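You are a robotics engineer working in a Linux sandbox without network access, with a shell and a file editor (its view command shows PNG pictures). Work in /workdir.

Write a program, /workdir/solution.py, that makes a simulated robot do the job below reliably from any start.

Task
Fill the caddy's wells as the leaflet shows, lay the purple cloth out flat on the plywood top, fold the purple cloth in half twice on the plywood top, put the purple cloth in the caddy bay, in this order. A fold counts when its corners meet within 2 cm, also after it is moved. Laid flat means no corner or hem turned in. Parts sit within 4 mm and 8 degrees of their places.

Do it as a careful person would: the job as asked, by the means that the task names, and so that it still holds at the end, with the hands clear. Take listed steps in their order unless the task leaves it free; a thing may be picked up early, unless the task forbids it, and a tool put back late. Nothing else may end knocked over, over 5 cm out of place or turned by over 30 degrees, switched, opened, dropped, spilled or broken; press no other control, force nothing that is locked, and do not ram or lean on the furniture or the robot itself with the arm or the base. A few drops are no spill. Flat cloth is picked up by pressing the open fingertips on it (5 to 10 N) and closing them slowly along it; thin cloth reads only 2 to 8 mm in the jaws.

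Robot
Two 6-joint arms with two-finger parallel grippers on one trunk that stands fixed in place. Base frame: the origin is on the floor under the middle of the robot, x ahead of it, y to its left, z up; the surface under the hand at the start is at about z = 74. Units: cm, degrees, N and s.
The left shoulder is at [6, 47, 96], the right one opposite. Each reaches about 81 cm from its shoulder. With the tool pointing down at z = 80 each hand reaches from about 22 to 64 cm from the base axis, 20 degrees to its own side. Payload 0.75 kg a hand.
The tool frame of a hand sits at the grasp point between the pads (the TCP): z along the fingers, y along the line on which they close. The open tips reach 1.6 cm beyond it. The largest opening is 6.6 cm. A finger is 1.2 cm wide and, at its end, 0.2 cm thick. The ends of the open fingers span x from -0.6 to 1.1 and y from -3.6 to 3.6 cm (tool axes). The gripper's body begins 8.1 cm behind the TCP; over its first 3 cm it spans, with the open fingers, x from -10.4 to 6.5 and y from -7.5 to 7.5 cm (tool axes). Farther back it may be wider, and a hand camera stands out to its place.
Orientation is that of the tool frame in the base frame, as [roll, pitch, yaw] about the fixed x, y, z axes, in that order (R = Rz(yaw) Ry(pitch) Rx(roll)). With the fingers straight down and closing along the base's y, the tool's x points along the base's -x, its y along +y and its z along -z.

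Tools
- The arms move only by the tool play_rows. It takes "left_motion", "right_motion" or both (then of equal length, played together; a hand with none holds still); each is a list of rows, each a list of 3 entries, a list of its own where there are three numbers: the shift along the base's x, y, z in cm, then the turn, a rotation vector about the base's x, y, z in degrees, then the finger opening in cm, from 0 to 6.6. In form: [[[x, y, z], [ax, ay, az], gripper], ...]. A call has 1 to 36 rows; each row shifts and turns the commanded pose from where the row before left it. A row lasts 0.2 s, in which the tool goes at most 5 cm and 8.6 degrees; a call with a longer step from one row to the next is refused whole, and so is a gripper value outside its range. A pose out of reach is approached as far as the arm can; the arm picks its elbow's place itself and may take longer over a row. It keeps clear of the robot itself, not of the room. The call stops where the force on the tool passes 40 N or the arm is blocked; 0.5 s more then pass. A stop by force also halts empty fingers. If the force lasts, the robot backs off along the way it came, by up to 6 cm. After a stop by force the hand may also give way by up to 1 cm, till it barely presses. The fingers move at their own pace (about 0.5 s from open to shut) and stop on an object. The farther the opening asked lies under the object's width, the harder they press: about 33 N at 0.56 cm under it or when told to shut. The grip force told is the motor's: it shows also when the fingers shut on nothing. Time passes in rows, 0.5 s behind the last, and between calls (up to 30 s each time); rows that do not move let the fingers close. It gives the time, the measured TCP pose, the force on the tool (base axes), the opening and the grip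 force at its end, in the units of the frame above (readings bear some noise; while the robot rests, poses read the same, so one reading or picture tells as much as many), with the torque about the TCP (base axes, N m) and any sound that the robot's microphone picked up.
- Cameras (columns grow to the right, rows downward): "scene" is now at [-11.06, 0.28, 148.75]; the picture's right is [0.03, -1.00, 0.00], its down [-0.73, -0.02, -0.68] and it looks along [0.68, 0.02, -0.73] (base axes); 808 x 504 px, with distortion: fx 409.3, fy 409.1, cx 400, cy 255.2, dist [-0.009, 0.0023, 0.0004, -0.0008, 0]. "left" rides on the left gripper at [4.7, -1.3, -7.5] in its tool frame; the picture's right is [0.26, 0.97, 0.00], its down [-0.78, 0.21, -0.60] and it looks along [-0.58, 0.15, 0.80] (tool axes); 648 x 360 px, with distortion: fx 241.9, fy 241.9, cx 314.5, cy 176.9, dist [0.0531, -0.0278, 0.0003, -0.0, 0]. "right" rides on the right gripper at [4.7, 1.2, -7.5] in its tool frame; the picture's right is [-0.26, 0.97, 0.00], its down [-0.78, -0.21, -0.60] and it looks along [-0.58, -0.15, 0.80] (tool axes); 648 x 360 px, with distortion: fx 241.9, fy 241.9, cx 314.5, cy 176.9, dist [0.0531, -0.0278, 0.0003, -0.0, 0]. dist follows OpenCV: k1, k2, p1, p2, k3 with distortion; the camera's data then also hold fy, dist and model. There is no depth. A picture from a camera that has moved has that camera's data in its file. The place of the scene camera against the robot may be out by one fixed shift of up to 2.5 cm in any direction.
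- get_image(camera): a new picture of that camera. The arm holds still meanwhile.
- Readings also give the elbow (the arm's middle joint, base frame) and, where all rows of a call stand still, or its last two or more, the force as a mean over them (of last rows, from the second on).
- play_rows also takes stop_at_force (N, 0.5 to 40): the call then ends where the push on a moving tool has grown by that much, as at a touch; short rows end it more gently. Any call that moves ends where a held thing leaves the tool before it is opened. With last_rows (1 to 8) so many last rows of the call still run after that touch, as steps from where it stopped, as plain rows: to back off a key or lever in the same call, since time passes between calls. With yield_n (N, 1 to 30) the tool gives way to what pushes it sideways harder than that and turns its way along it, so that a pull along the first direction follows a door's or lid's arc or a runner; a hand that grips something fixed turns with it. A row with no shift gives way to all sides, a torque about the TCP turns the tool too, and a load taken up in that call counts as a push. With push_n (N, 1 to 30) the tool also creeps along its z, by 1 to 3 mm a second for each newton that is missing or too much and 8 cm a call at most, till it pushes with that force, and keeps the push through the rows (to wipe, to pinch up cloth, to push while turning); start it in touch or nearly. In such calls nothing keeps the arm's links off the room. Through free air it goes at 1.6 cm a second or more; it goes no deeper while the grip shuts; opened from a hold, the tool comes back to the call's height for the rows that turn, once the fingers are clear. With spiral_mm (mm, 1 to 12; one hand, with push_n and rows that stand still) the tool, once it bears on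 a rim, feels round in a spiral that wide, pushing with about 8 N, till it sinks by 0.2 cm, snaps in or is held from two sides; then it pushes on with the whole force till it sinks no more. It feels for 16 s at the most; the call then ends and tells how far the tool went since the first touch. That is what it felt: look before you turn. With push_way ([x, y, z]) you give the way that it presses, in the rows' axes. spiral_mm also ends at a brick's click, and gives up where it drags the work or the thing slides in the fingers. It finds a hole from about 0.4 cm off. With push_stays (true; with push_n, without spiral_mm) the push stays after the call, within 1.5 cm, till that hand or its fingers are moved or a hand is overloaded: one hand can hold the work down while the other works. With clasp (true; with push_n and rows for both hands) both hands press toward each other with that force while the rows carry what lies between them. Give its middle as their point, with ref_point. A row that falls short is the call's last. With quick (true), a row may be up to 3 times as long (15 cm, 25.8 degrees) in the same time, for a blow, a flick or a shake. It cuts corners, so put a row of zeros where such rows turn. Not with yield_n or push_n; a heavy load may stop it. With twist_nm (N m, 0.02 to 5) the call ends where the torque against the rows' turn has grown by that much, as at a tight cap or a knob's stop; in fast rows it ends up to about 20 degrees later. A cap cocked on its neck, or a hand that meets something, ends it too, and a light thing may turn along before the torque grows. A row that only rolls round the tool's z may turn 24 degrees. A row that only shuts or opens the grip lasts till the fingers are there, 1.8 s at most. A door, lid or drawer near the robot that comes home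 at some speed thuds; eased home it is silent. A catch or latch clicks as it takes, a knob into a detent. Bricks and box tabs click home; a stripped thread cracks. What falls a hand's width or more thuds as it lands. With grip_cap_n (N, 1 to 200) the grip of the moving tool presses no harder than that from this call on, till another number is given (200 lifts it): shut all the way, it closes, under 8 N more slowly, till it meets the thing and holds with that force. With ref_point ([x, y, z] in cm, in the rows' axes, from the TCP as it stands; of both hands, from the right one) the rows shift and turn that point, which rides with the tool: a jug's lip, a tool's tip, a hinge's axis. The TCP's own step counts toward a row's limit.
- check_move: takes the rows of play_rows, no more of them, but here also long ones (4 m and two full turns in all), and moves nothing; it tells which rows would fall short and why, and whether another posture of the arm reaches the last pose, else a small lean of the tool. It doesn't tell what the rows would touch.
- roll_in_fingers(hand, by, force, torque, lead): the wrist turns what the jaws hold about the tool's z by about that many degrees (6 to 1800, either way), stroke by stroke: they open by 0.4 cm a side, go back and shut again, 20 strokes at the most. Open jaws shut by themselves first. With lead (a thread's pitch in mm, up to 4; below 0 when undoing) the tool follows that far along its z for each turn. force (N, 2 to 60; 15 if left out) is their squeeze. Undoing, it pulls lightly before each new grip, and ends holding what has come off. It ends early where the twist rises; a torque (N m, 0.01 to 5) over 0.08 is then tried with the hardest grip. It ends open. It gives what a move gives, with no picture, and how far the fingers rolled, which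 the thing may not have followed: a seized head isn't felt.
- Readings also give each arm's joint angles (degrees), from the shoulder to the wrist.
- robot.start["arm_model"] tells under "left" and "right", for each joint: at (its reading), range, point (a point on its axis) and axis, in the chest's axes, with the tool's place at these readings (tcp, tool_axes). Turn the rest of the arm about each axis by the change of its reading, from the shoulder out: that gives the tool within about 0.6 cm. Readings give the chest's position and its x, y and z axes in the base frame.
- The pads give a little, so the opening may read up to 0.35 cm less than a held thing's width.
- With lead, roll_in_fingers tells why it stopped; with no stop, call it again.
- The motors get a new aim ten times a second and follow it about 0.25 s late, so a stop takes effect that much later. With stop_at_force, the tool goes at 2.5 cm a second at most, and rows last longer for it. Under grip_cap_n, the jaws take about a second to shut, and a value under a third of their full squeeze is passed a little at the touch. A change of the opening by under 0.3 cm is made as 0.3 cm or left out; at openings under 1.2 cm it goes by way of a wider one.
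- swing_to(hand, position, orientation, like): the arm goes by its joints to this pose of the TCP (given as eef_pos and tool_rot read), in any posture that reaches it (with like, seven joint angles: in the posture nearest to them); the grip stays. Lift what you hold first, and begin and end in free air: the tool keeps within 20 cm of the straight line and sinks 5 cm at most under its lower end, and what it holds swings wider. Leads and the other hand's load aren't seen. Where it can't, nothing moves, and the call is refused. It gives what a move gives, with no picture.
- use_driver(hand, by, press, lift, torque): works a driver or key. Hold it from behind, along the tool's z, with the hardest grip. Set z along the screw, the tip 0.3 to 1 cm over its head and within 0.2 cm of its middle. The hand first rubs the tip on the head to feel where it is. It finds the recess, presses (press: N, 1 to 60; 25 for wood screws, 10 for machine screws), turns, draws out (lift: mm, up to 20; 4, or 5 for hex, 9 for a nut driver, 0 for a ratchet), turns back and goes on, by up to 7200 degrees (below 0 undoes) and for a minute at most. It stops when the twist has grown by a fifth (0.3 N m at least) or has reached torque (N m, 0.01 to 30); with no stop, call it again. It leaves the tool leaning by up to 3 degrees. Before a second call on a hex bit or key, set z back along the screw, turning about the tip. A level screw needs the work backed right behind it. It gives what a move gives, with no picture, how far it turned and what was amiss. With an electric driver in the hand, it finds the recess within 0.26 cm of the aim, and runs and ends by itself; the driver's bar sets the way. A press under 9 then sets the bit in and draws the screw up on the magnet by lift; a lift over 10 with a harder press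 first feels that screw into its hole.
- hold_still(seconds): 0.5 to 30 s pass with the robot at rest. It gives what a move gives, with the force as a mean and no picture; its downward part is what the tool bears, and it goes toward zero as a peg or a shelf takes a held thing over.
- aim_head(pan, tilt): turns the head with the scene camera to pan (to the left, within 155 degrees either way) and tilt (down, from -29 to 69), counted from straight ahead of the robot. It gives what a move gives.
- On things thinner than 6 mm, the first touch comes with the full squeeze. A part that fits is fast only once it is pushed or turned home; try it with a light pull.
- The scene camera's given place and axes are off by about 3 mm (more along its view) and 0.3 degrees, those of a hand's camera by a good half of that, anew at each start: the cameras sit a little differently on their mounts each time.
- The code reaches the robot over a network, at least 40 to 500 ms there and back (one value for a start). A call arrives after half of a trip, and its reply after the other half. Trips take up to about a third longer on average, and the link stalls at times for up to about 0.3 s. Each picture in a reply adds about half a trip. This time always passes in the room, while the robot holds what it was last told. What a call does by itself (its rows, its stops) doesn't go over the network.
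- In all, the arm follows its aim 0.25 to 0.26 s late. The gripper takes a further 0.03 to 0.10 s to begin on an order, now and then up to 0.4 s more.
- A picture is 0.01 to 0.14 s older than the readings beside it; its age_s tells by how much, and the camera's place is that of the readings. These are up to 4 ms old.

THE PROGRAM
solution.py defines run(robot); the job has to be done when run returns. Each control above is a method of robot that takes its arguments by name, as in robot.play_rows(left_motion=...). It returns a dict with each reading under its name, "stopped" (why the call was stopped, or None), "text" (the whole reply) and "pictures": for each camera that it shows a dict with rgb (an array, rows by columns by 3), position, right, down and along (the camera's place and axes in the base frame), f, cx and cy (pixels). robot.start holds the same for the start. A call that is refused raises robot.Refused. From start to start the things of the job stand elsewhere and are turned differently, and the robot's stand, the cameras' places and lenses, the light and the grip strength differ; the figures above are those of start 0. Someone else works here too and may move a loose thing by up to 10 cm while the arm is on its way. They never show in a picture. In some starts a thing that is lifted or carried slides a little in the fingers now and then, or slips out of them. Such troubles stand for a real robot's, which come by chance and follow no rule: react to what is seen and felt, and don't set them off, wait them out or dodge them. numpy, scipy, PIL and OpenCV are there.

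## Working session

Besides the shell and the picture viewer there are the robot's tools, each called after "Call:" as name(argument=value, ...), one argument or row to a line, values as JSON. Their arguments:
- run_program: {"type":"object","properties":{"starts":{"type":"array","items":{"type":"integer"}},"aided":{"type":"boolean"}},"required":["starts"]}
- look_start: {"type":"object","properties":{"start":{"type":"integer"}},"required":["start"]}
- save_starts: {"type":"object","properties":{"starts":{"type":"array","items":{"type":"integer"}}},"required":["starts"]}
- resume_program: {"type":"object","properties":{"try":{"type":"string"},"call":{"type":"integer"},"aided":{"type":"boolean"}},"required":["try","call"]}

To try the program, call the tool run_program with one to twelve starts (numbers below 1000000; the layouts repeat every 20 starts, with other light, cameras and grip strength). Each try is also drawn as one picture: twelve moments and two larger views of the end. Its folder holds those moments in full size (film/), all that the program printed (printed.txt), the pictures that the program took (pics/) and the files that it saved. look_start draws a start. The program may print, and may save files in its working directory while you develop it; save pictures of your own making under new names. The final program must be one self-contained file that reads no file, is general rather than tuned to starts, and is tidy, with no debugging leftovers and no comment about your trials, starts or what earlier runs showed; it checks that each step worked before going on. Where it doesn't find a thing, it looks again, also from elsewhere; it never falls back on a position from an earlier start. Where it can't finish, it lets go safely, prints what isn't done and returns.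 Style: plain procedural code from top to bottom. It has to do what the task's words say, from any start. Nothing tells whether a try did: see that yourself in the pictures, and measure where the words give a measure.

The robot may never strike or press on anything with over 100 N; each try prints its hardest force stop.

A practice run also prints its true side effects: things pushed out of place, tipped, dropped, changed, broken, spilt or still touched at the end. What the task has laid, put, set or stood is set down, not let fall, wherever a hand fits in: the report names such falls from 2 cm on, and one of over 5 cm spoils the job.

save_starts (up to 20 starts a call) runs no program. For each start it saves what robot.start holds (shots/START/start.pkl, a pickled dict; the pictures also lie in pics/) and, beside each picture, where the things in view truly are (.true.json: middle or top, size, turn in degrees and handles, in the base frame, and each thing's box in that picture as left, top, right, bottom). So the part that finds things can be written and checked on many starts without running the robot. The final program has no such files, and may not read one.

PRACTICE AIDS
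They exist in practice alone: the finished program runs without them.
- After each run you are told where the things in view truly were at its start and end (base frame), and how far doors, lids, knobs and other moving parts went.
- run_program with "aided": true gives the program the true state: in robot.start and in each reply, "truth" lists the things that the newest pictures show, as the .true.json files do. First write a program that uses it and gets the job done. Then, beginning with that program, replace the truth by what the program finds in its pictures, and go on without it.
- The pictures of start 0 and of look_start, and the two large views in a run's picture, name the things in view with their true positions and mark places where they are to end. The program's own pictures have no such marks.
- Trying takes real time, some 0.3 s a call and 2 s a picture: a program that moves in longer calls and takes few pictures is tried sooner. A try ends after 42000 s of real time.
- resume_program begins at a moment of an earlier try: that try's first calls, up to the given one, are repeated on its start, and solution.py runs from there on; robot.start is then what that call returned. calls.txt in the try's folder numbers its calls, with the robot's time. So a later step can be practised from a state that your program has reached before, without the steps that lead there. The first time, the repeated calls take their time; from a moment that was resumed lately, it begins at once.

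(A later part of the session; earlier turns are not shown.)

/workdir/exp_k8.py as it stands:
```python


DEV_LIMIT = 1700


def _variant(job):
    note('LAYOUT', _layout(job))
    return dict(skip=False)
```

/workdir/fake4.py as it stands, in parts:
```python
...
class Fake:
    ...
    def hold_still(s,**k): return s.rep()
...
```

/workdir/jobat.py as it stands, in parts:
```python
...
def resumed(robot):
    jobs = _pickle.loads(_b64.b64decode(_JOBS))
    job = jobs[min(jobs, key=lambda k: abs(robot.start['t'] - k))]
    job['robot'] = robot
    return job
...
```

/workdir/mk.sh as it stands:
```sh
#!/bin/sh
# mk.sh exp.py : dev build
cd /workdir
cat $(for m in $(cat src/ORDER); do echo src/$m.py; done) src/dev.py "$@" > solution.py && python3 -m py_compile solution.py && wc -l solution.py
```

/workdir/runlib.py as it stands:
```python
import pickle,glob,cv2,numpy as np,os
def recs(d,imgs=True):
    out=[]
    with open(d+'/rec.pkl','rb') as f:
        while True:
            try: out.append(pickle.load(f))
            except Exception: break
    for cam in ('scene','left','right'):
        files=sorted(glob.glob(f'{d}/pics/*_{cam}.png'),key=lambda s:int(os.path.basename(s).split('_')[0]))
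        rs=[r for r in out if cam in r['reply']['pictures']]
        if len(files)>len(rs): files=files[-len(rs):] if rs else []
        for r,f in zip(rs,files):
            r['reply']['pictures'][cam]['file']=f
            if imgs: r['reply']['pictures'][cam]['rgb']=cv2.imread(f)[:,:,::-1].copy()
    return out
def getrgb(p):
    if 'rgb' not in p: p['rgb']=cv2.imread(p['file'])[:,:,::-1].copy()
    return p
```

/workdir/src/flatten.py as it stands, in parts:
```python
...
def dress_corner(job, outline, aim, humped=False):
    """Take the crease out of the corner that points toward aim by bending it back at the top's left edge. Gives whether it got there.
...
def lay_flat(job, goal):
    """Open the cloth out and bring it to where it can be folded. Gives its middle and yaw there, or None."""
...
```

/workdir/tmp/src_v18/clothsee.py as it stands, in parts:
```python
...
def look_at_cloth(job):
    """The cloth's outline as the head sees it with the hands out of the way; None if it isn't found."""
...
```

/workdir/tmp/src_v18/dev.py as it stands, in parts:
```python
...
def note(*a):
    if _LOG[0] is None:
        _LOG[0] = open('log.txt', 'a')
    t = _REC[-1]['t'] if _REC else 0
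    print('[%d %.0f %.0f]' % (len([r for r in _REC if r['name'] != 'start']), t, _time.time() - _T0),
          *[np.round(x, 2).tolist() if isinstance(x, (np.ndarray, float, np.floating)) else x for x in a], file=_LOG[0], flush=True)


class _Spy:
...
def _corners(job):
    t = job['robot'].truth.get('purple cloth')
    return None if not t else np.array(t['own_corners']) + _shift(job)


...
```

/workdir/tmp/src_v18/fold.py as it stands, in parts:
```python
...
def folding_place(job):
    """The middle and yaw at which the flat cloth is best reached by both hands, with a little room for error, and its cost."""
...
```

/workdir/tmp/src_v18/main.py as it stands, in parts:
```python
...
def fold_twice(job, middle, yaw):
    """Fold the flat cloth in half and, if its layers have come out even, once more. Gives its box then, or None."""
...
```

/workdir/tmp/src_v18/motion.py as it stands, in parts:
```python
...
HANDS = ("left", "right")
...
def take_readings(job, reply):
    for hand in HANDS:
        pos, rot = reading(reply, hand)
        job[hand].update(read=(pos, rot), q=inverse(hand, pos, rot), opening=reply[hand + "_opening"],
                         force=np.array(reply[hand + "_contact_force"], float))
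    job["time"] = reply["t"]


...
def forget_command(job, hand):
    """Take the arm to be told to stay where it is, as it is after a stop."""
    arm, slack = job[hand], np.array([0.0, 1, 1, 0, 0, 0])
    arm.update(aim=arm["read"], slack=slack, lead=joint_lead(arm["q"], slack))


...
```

```bash
cd /workdir && cat > exp_u1.py <<'E'


DEV_LIMIT = 2000
from_t71 = None


def _state(job, tag):
    c = _corners(job)
    note('STATE', tag, 'sides', np.linalg.norm(c - np.roll(c, -1, 0), axis=1).round(1), 'diag', np.linalg.norm(c[:2, :2] - c[2:, :2], axis=1).round(1), 'z', (c[:, 2] - 74.1).round(1))


def run(robot):
    global DEV_LIMIT
    robot = _Spy(robot)
    first = robot.hold_still(seconds=0.5)
    job = resumed(robot)
    take_readings(job, first)
    for hand in HANDS:
        forget_command(job, hand)
    job['v'] = dict(lean=10, gap=0.5)
    DEV_LIMIT = job['time'] + 330
    outline = look_at_cloth(job)
    _state(job, 'before')
    dress_corner(job, outline, 90, True)
    look_at_cloth(job)
    _state(job, 'after')
    flat = lay_flat(job, folding_place(job))
    if flat:
        fold_twice(job, *flat)
E
(time python3 jobat.py 044_start140:236 045_start155:350) 2>&1 | tail -6; cp tmp/res.py tmp/resA.py
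```

```text
044_start140 resume at call 236 424.7 [[68.7, 49.3, 74.1], [43.6, 60.8, 74.1], [28.7, 37.3, 74.1], [54.7, 23.4, 74.1]]
045_start155 resume at call 350 729.9 [[63.0, 27.1, 74.1], [37.9, 12.6, 74.1], [23.1, 38.0, 74.1], [46.4, 46.6, 74.1]]

real	2m4.790s
user	1m55.166s
sys	0m2.717s
```

```bash
cd /workdir && (time python3 jobat.py 044_start140:236 045_start155:350 045_start154:343 044_start143:287 045_start160:466 045_start157:477) 2>&1 | tail -10; ./mk.sh tmp/res.py exp_u1.py
```

```text
044_start140 resume at call 236 424.7 [[68.7, 49.3, 74.1], [43.6, 60.8, 74.1], [28.7, 37.3, 74.1], [54.7, 23.4, 74.1]]
045_start155 resume at call 350 729.9 [[63.0, 27.1, 74.1], [37.9, 12.6, 74.1], [23.1, 38.0, 74.1], [46.4, 46.6, 74.1]]
045_start154 resume at call 343 750.3 [[74.1, 46.9, 74.1], [56.2, 23.4, 74.1], [32.8, 41.3, 74.1], [50.4, 63.1, 74.1]]
044_start143 resume at call 287 495.8 [[25.1, 43.5, 74.1], [45.6, 64.3, 74.1], [66.9, 44.4, 74.1], [46.8, 23.2, 74.1]]
045_start160 resume at call 466 1079.4 [[65.5, 37.7, 74.7], [46.3, 58.6, 74.1], [24.0, 40.9, 74.5], [43.1, 18.8, 75.5]]
045_start157 resume at call 477 1185.8 [[32.1, 41.6, 74.3], [53.6, 59.8, 74.1], [72.9, 37.9, 74.8], [50.8, 19.9, 76.3]]

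real	6m12.025s
user	5m48.182s
sys	0m5.867s
3263 solution.py
```

```bash
cd /workdir; cp tmp/res.py tmp/resA.py; ./mk.sh exp_k8.py; rm -f /tmp/log.txt; python3 fake4.py 3 2>&1 | tail -2; grep -c "FLAPS stood" /tmp/log.txt; ./mk.sh tmp/resA.py exp_u1.py
```

```text
3232 solution.py
Done.
{('left', 'things'): (1.6, [29.0, 40.0, 76.0]), ('left', 'caddy'): (0.5, [30.0, 2.0, 78.0]), ('left', 'margin'): (1.3, [36.0, 74.0, 75.0]), ('right', 'things'): (0.9, [29.0, 11.0, 77.0]), ('right', 'caddy'): (0.8, [32.0, -8.0, 77.0]), ('right', 'margin'): (1.6, [37.0, 11.0, 83.0])}
0
3263 solution.py
```

Call:
resume_program(
  try="044_start140",
  call=236,
  aided=true,
)

```text
start 140: the program ran to its end; ended at 729 s after 144 calls; force stops 0; side effects: none; picture: runs/046_start140/film.png
truly, at the start (base frame, cm): wax tin middle [55.3, -43.1, 76.4], turned 98.0 degrees; pocket lube can middle [37.5, -25.8, 79.6], turned -174.0 degrees; tyre sealant bottle middle [45.8, -27.6, 78.6], turned 15.0 degrees; chrome polish bottle middle [60.4, -29.5, 78.9], turned -147.0 degrees; visor spray bottle middle [39.7, -39.2, 79.0], turned 44.0 degrees; touch-up paint bottle middle [24.1, -35.3, 77.4], turned 37.0 degrees; spare bulb case middle [54.1, -33.9, 76.9], turned -157.0 degrees; purple cloth middle [45.8, 27.7, 75.6], its own corners [[41.9, 27.5, 74.1], [43.1, 16.3, 74.1], [39.7, 25.5, 74.1], [56.3, 39.9, 74.6]], 29% lying open; plywood top top [56.0, 0.0, 74.0], turned -90.0 degrees; caddy bay top [34.6, -10.0, 74.4], turned -90.0 degrees; care kit caddy middle [41.0, -10.0, 75.5], turned -90.0 degrees
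truly, at the end (base frame, cm): wax tin middle [54.1, -3.4, 76.8], turned 146.0 degrees; pocket lube can middle [54.4, -10.7, 80.0], turned -175.0 degrees; tyre sealant bottle middle [54.2, -17.1, 79.0], turned 90.0 degrees; chrome polish bottle middle [47.8, -3.0, 79.3], turned -90.0 degrees; visor spray bottle middle [48.0, -9.0, 79.4], turned -28.0 degrees; touch-up paint bottle middle [48.0, -13.6, 77.8], turned 109.0 degrees; spare bulb case middle [48.0, -18.0, 77.3], turned -90.0 degrees; purple cloth middle [34.1, 43.5, 74.4], its own corners [[40.5, 36.4, 74.1], [40.7, 36.6, 74.2], [40.8, 35.9, 74.4], [40.7, 36.1, 74.7]], 26% lying open; plywood top top [56.0, 0.0, 74.0], turned -90.0 degrees; caddy bay top [34.7, -9.9, 74.4], turned -90.0 degrees
```

Call:
resume_program(
  try="045_start155",
  call=350,
  aided=true,
)

```text
start 155: the program ran to its end; ended at 975 s after 114 calls; force stops 1, the hardest at 40 N; side effects: none; picture: runs/047_start155/film.png
truly, at the start (base frame, cm): wax tin middle [23.5, -53.4, 76.4], turned 83.0 degrees; pocket lube can middle [28.8, -39.9, 79.6], turned -173.0 degrees; tyre sealant bottle middle [49.7, -50.3, 78.6], turned 140.0 degrees; chrome polish bottle middle [44.2, -39.8, 78.9], turned -99.0 degrees; visor spray bottle middle [51.2, -35.8, 79.0], turned 10.0 degrees; touch-up paint bottle middle [27.0, -30.3, 77.4], turned -88.0 degrees; spare bulb case middle [55.4, -43.7, 76.9], turned -121.0 degrees; purple cloth middle [36.0, 13.9, 76.1], its own corners [[31.0, 13.5, 74.1], [34.5, 4.4, 74.1], [29.8, 14.0, 76.4], [45.8, 21.8, 74.1]], 19% lying open; plywood top top [51.0, -5.0, 74.0], turned -90.0 degrees; caddy bay top [29.6, -15.0, 74.4], turned -90.0 degrees; care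 kit caddy middle [36.0, -15.0, 75.5], turned -90.0 degrees; leaflet middle [71.9, -16.2, 87.3], turned -87.0 degrees
truly, at the end (base frame, cm): wax tin middle [48.9, -8.6, 76.8], turned -131.0 degrees; pocket lube can middle [49.3, -15.7, 80.0], turned -162.0 degrees; tyre sealant bottle middle [49.3, -22.2, 79.0], turned -91.0 degrees; chrome polish bottle middle [42.6, -8.1, 79.3], turned -90.0 degrees; visor spray bottle middle [42.9, -14.0, 79.4], turned -65.0 degrees; touch-up paint bottle middle [42.9, -18.7, 77.8], turned -43.0 degrees; spare bulb case middle [42.8, -23.1, 77.3], turned -90.0 degrees; purple cloth middle [36.0, 38.7, 74.5], its own corners [[42.6, 32.3, 74.3], [42.5, 32.3, 74.1], [42.7, 31.0, 74.9], [43.0, 31.0, 74.6]], 27% lying open; plywood top top [51.0, -5.0, 74.0], turned -90.0 degrees; caddy bay top [29.7, -14.9, 74.4], turned -90.0 degrees
```

```bash
cd /workdir; ls -l --time-style=full-iso runs/046_start140/log.txt runs/047_start155/log.txt | cut -c30-; for r in 046_start140 047_start155; do echo == $r; grep -E "STATE|FLAPS (over|open|shut|stood|run|hang|laid 1)|corner|true|SURVEY|GAPS (fold|flat)|STOPPED|FAULT|easiest" runs/$r/log.txt | cut -c1-190; done
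```

```text
 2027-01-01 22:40:31.818353098 +0000 runs/046_start140/log.txt
 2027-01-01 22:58:33.154392620 +0000 runs/047_start155/log.txt
== 046_start140
[3 428 409] STATE before sides [27.6, 27.8, 29.5, 29.4] diag [41.8, 39.0] z [0.0, 0.0, 0.0, 0.0]
[5 432 412] corner [43.7, 61.82] -73.9 short 1.44 view 165.0 True
[5 432 412]    true B off 2.24 high 0.0 [0.46, -2.2]
[11 441 435] FLAPS over left tip [43.9, 61.6, 74.2] hold 4.0 A[22.5, -7.6, 0.0] B[-1.5, 2.8, -4.6] C[-18.7, -15.0, 0.0] D[5.7, -31.7, 0.0] top 74.7
[19 456 458] CURLING outer [43.97, 0.8, -0.76] force [8.7, 8.9, 2.1] corner [-2.12, 0.75, -4.3] edge err -0.25
[21 459 465] CURLING outer [44.1, 0.38, -1.8] force [5.9, 7.8, 8.2] corner [-1.84, -0.15, -3.4] edge err -0.25
[30 479 484] STATE after sides [26.9, 24.8, 29.5, 29.5] diag [41.9, 34.9] z [0.0, -5.5, 0.0, 0.0]
[40 502 515] corner [31.16, 35.17] -61.4 short 0.25 view -30.0 True
[40 502 515]    true B off 0.11 high 0.0 [-0.1, -0.05]
[42 505 517] corner [59.53, 27.74] -150.45 short 0.21 view 90.0 True
[42 505 517]    true A off 0.18 high 0.0 [-0.18, -0.02]
[44 509 520] corner [23.27, 6.84] 29.53 short 0.23 view -90.0 True
[44 509 520]    true C off 0.11 high 0.0 [-0.11, -0.02]
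[44 509 520] FAULT None [np.float64(120.0), np.float64(30.0), np.float64(210.0)]
[50 522 534] FAULT None [np.float64(129.0), np.float64(39.0), np.float64(219.0)]
[54 532 542] SURVEY [95.16, 115.31, 94.04, 107.57] [30.03, 29.64]
[86 608 655] FAULT None [np.float64(127.0), np.float64(37.0), np.float64(217.0)]
[92 620 670] FAULT None [np.float64(133.0), np.float64(43.0), np.float64(223.0)]
[96 631 678] SURVEY [94.69, 106.09, 98.73, 117.88] [29.87, 29.67]
[96 631 678] GAPS flat [29.0, 29.6, 29.3, 29.4, 41.5, 41.5] [[22.8, 1.5, 74.1], [51.8, 0.7, 74.1], [52.9, 30.1, 74.1], [23.3, 30.8, 74.1]] top 74.7
[101 646 688] SPOT right [37.57, 2.36] to corners [14.84, 14.28, 31.69, 31.86]
[101 646 688] SPOT left [38.19, 29.28] to corners [31.77, 31.62, 14.69, 15.02]
[109 664 733] FLAPS hang 1 left tip [51.3, 30.2, 89.0] hold 0.24 C[-1.3, 2.0, 1.4] D[-1.6, 2.1, 1.5] top 90.3
[109 664 733] FLAPS hang 1 right tip [50.5, 3.3, 87.3] hold 0.22 A[-0.3, 0.1, 0.0] B[-0.1, 0.4, 1.1] top 90.3
[110 668 748] FLAPS laid 1 left tip [28.9, 30.2, 75.1] hold 0.24 C[13.0, 1.5, 0.2] D[12.7, 1.6, 0.1] top 76.4
[110 668 748] FLAPS laid 1 right tip [28.8, 3.3, 74.6] hold 0.22 A[12.9, -1.4, 0.0] B[13.1, -1.0, 0.1] top 76.4
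[115 681 764] GAPS fold1 [0.5, 0.4, 29.7, 29.2, 29.6, 29.3] [[42.0, 2.1, 74.1], [42.2, 2.5, 74.2], [41.9, 31.7, 74.3], [41.5, 31.8, 74.2]] top 75.1
[124 703 797] easiest 1.5 (1.5, 70, 0)
[130 711 804] FLAPS open left tip [37.2, 62.9, 74.9] hold 5.96 A[5.0, -27.3, 0.0] B[5.1, -26.9, 0.1] C[5.1, 2.4, 0.2] D[4.8, 2.6, 0.0] top 75.1
[133 714 812] FLAPS shut left tip [37.3, 63.9, 74.4] hold 0.24 A[4.9, -28.3, 0.0] B[5.1, -27.9, 0.1] C[5.1, 1.5, 0.5] D[4.7, 1.6, 0.4] top 75.1
[144 729 854] GAPS fold2 [0.3, 0.4, 0.7, 0.7, 0.7, 0.7] [[41.1, 35.2, 74.1], [41.3, 35.4, 74.2], [41.4, 34.7, 74.4], [41.3, 34.9, 74.7]] top 75.7
== 047_start155
[3 733 673] STATE before sides [29.0, 29.4, 24.8, 25.6] diag [41.4, 35.0] z [0.0, 0.0, 0.0, 0.0]
[5 737 676] corner [47.58, 53.41] -103.13 short 3.18 view 165.0 True
[5 737 676]    true D off 6.53 high 0.0 [-2.1, -6.18]
[11 747 698] FLAPS over left tip [48.1, 59.2, 74.6] hold 3.98 A[17.1, -16.8, 0.0] B[-7.1, -32.4, 0.0] C[-23.2, -7.7, 0.0] D[-0.3, 1.5, -0.5] top 74.8
[19 762 717] CURLING outer [47.91, 0.73, -0.37] force [11.6, 8.4, 4.1] corner [-0.14, -0.26, -0.8] edge err 0.36
[21 765 723] CURLING outer [48.12, 0.4, -1.47] force [9.4, 7.3, 7.6] corner [0.55, -0.26, -2.9] edge err 0.36
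[27 779 735] STOPPED ['left'] stopped in row 7 (left hand): the force on the tool passed its limit at 40 N (the readings [(array([48.6, 27. , 75.9]), array([ 8. , -3.9, -0.2]))]
[30 784 738] STATE after sides [28.8, 29.5, 25.4, 23.8] diag [41.2, 33.3] z [0.0, 0.0, 0.0, -4.6]
[40 807 765] corner [45.65, 38.13] -104.45 short 0.19 view 45.0 True
[40 807 765]    true D off 0.34 high 0.0 [-0.27, 0.2]
[42 810 767] corner [19.51, 24.25] -16.78 short 0.19 view -90.0 True
[42 810 767]    true C off 0.19 high 0.0 [0.07, 0.18]
[44 814 770] corner [33.55, -1.58] 72.27 short 0.24 view -90.0 True
[44 814 770]    true B off 0.11 high 0.0 [0.03, 0.11]
[44 814 770] FAULT None [np.float64(73.0), np.float64(163.0), np.float64(253.0)]
[50 828 787] FAULT None [np.float64(62.0), np.float64(152.0), np.float64(242.0)]
[56 845 809] FAULT None [np.float64(50.0), np.float64(140.0), np.float64(230.0)]
[60 857 817] SURVEY [98.58, 106.03, 96.52, 116.45] [29.74, 29.8]
[60 857 817] GAPS flat [29.0, 29.2, 29.5, 29.4, 41.4, 41.4] [[52.3, 0.1, 74.1], [23.4, -2.1, 74.1], [21.0, 27.2, 74.1], [50.1, 29.5, 74.1]] top 74.9
[65 872 827] SPOT right [37.78, 0.35] to corners [14.49, 14.61, 31.7, 31.67]
[65 872 827] SPOT left [36.1, 27.34] to corners [31.65, 32.04, 15.13, 14.14]
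[72 893 876] FLAPS hang 1 left tip [51.1, 28.2, 89.3] hold 0.2 C[-1.8, 1.5, 1.5] D[-1.7, 0.8, 1.9] top 90.3
[72 893 876] FLAPS hang 1 right tip [50.9, 1.5, 88.5] hold 0.22 A[3.2, -0.8, 2.0] B[2.8, 0.4, 2.0] top 90.3
[73 897 889] FLAPS laid 1 left tip [28.7, 28.4, 75.1] hold 0.2 C[12.7, 1.5, 0.1] D[12.9, 1.2, 0.2] top 76.1
[73 897 889] FLAPS laid 1 right tip [28.6, 1.4, 74.9] hold 0.22 A[13.3, -1.3, 0.1] B[13.1, -1.5, 0.0] top 76.1
[78 909 902] GAPS fold1 [0.3, 0.4, 29.4, 29.9, 29.7, 29.6] [[41.9, 0.1, 74.2], [41.7, -0.1, 74.1], [41.4, 29.8, 74.2], [41.6, 29.5, 74.3]] top 75.3
[94 947 966] easiest 1.0 (1.0, 75, 10)
[100 955 973] FLAPS open left tip [37.4, 59.9, 75.1] hold 5.99 A[5.0, -26.6, 0.1] B[4.9, -26.8, 0.0] C[4.7, 3.0, -0.2] D[4.9, 2.7, 0.0] top 75.2
[103 958 980] FLAPS shut left tip [37.4, 60.5, 74.8] hold 0.22 A[4.9, -27.2, 0.1] B[4.8, -27.4, 0.0] C[4.7, 2.5, -0.1] D[5.0, 2.2, 0.2] top 75.3
[114 975 1022] GAPS fold2 [0.2, 0.4, 1.4, 1.5, 1.4, 1.5] [[41.7, 32.9, 74.3], [41.6, 32.9, 74.1], [41.8, 31.6, 74.9], [42.1, 31.6, 74.6]] top 75.9
```

```bash
cd /workdir && ls && wc -l src/*.py
```

```text
__pycache__
capt.py
cv.py
dev0.py
devlib.py
exp_c1.py
exp_c2.py
exp_c3.py
exp_c4.py
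exp_c5.py
exp_cal.py
exp_common.py
exp_common2.py
exp_common3.py
exp_common4.py
exp_common5.py
exp_d1.py
exp_f1.py
exp_f2.py
exp_f3.py
exp_f4.py
exp_f5.py
exp_f6.py
exp_f7.py
exp_f8.py
exp_fine.py
exp_g1.py
exp_g2.py
exp_i1.py
exp_k1.py
exp_k2.py
exp_k3.py
exp_k4.py
exp_k5.py
exp_k6.py
exp_k7.py
exp_k8.py
exp_m1.py
exp_p1.py
exp_q0.py
exp_q1.py
exp_q2.py
exp_q3.py
exp_r1.py
exp_scoop.py
exp_u1.py
fake.py
fake2.py
fake3.py
fake4.py
fake5.py
final.py
fv.py
jobat.py
jobs.py
kv.py
lib0.py
mk.sh
mkfinal.py
mkres.py
mont.py
pics
pm.py
pp.py
pv.py
replay.py
runlib.py
runs
rv.py
sc.py
shots
sm.py
solution.py
src
start0
t1.py
t10.py
t100.py
t101.py
t102.py
t103.py
t11.py
t12.py
t13.py
t14.py
t15.py
t16.py
t17.py
t18.py
t19.py
t2.py
t20.py
t21.py
t22.py
t23.py
t24.py
t25.py
t26.py
t27.py
t28.py
t29.py
t3.py
t30.py
t31.py
t32.py
t33.py
t34.py
t35.py
t36.py
t37.py
t38.py
t39.py
t4.py
t40.py
t41.py
t42.py
t43.py
t44.py
t45.py
t46.py
t47.py
t48.py
t49.py
t5.py
t50.py
t51.py
t52.py
t53.py
t54.py
t55.py
t56.py
t57.py
t58.py
t6.py
t60.py
t61.py
t62.py
t63.py
t64.py
t7.py
t70.py
t71.py
t72.py
t73.py
t74.py
t75.py
t76.py
t8.py
t80.py
t81.py
t82.py
t83.py
t84.py
t85.py
t86.py
t87.py
t88.py
t89.py
t9.py
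t90.py
t91.py
t92.py
t93.py
t94.py
t95.py
t96.py
t97.py
t98.py
t99.py
tcal.py
tmp
tv.py
txt.py
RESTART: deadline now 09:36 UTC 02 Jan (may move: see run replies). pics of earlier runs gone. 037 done
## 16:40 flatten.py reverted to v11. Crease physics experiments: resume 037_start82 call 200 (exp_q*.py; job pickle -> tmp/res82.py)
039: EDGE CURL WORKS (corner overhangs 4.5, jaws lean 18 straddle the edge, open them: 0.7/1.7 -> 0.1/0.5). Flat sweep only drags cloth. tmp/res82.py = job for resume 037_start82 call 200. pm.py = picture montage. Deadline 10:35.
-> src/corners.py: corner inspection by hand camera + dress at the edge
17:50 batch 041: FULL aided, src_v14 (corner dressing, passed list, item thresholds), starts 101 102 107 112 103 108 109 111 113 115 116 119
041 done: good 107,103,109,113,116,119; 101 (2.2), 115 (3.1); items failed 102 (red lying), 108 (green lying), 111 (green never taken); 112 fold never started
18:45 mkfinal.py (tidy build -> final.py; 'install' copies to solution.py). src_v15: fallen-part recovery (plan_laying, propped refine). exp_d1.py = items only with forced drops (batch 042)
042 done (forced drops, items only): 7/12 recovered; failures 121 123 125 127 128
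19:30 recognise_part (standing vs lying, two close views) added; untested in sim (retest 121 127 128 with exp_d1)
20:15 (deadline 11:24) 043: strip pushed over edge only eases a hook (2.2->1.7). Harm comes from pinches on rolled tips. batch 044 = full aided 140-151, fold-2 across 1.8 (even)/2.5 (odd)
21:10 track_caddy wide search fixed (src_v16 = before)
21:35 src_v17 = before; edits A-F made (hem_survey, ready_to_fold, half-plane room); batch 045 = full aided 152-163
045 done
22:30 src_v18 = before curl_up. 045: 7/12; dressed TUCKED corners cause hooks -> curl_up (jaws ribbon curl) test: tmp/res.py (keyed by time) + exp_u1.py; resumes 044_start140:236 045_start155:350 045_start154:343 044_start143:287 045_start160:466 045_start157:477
   190 src/base.py
   159 src/caddy.py
    76 src/calib.py
   139 src/camera.py
   148 src/clothsee.py
    47 src/colours.py
   146 src/dev.py
   377 src/fill.py
   455 src/flatten.py
    89 src/fold.py
   140 src/grasp.py
   127 src/items.py
    73 src/main.py
   283 src/motion.py
   209 src/packet.py
   216 src/partsee.py
   151 src/room.py
   199 src/touch.py
  3224 total
```

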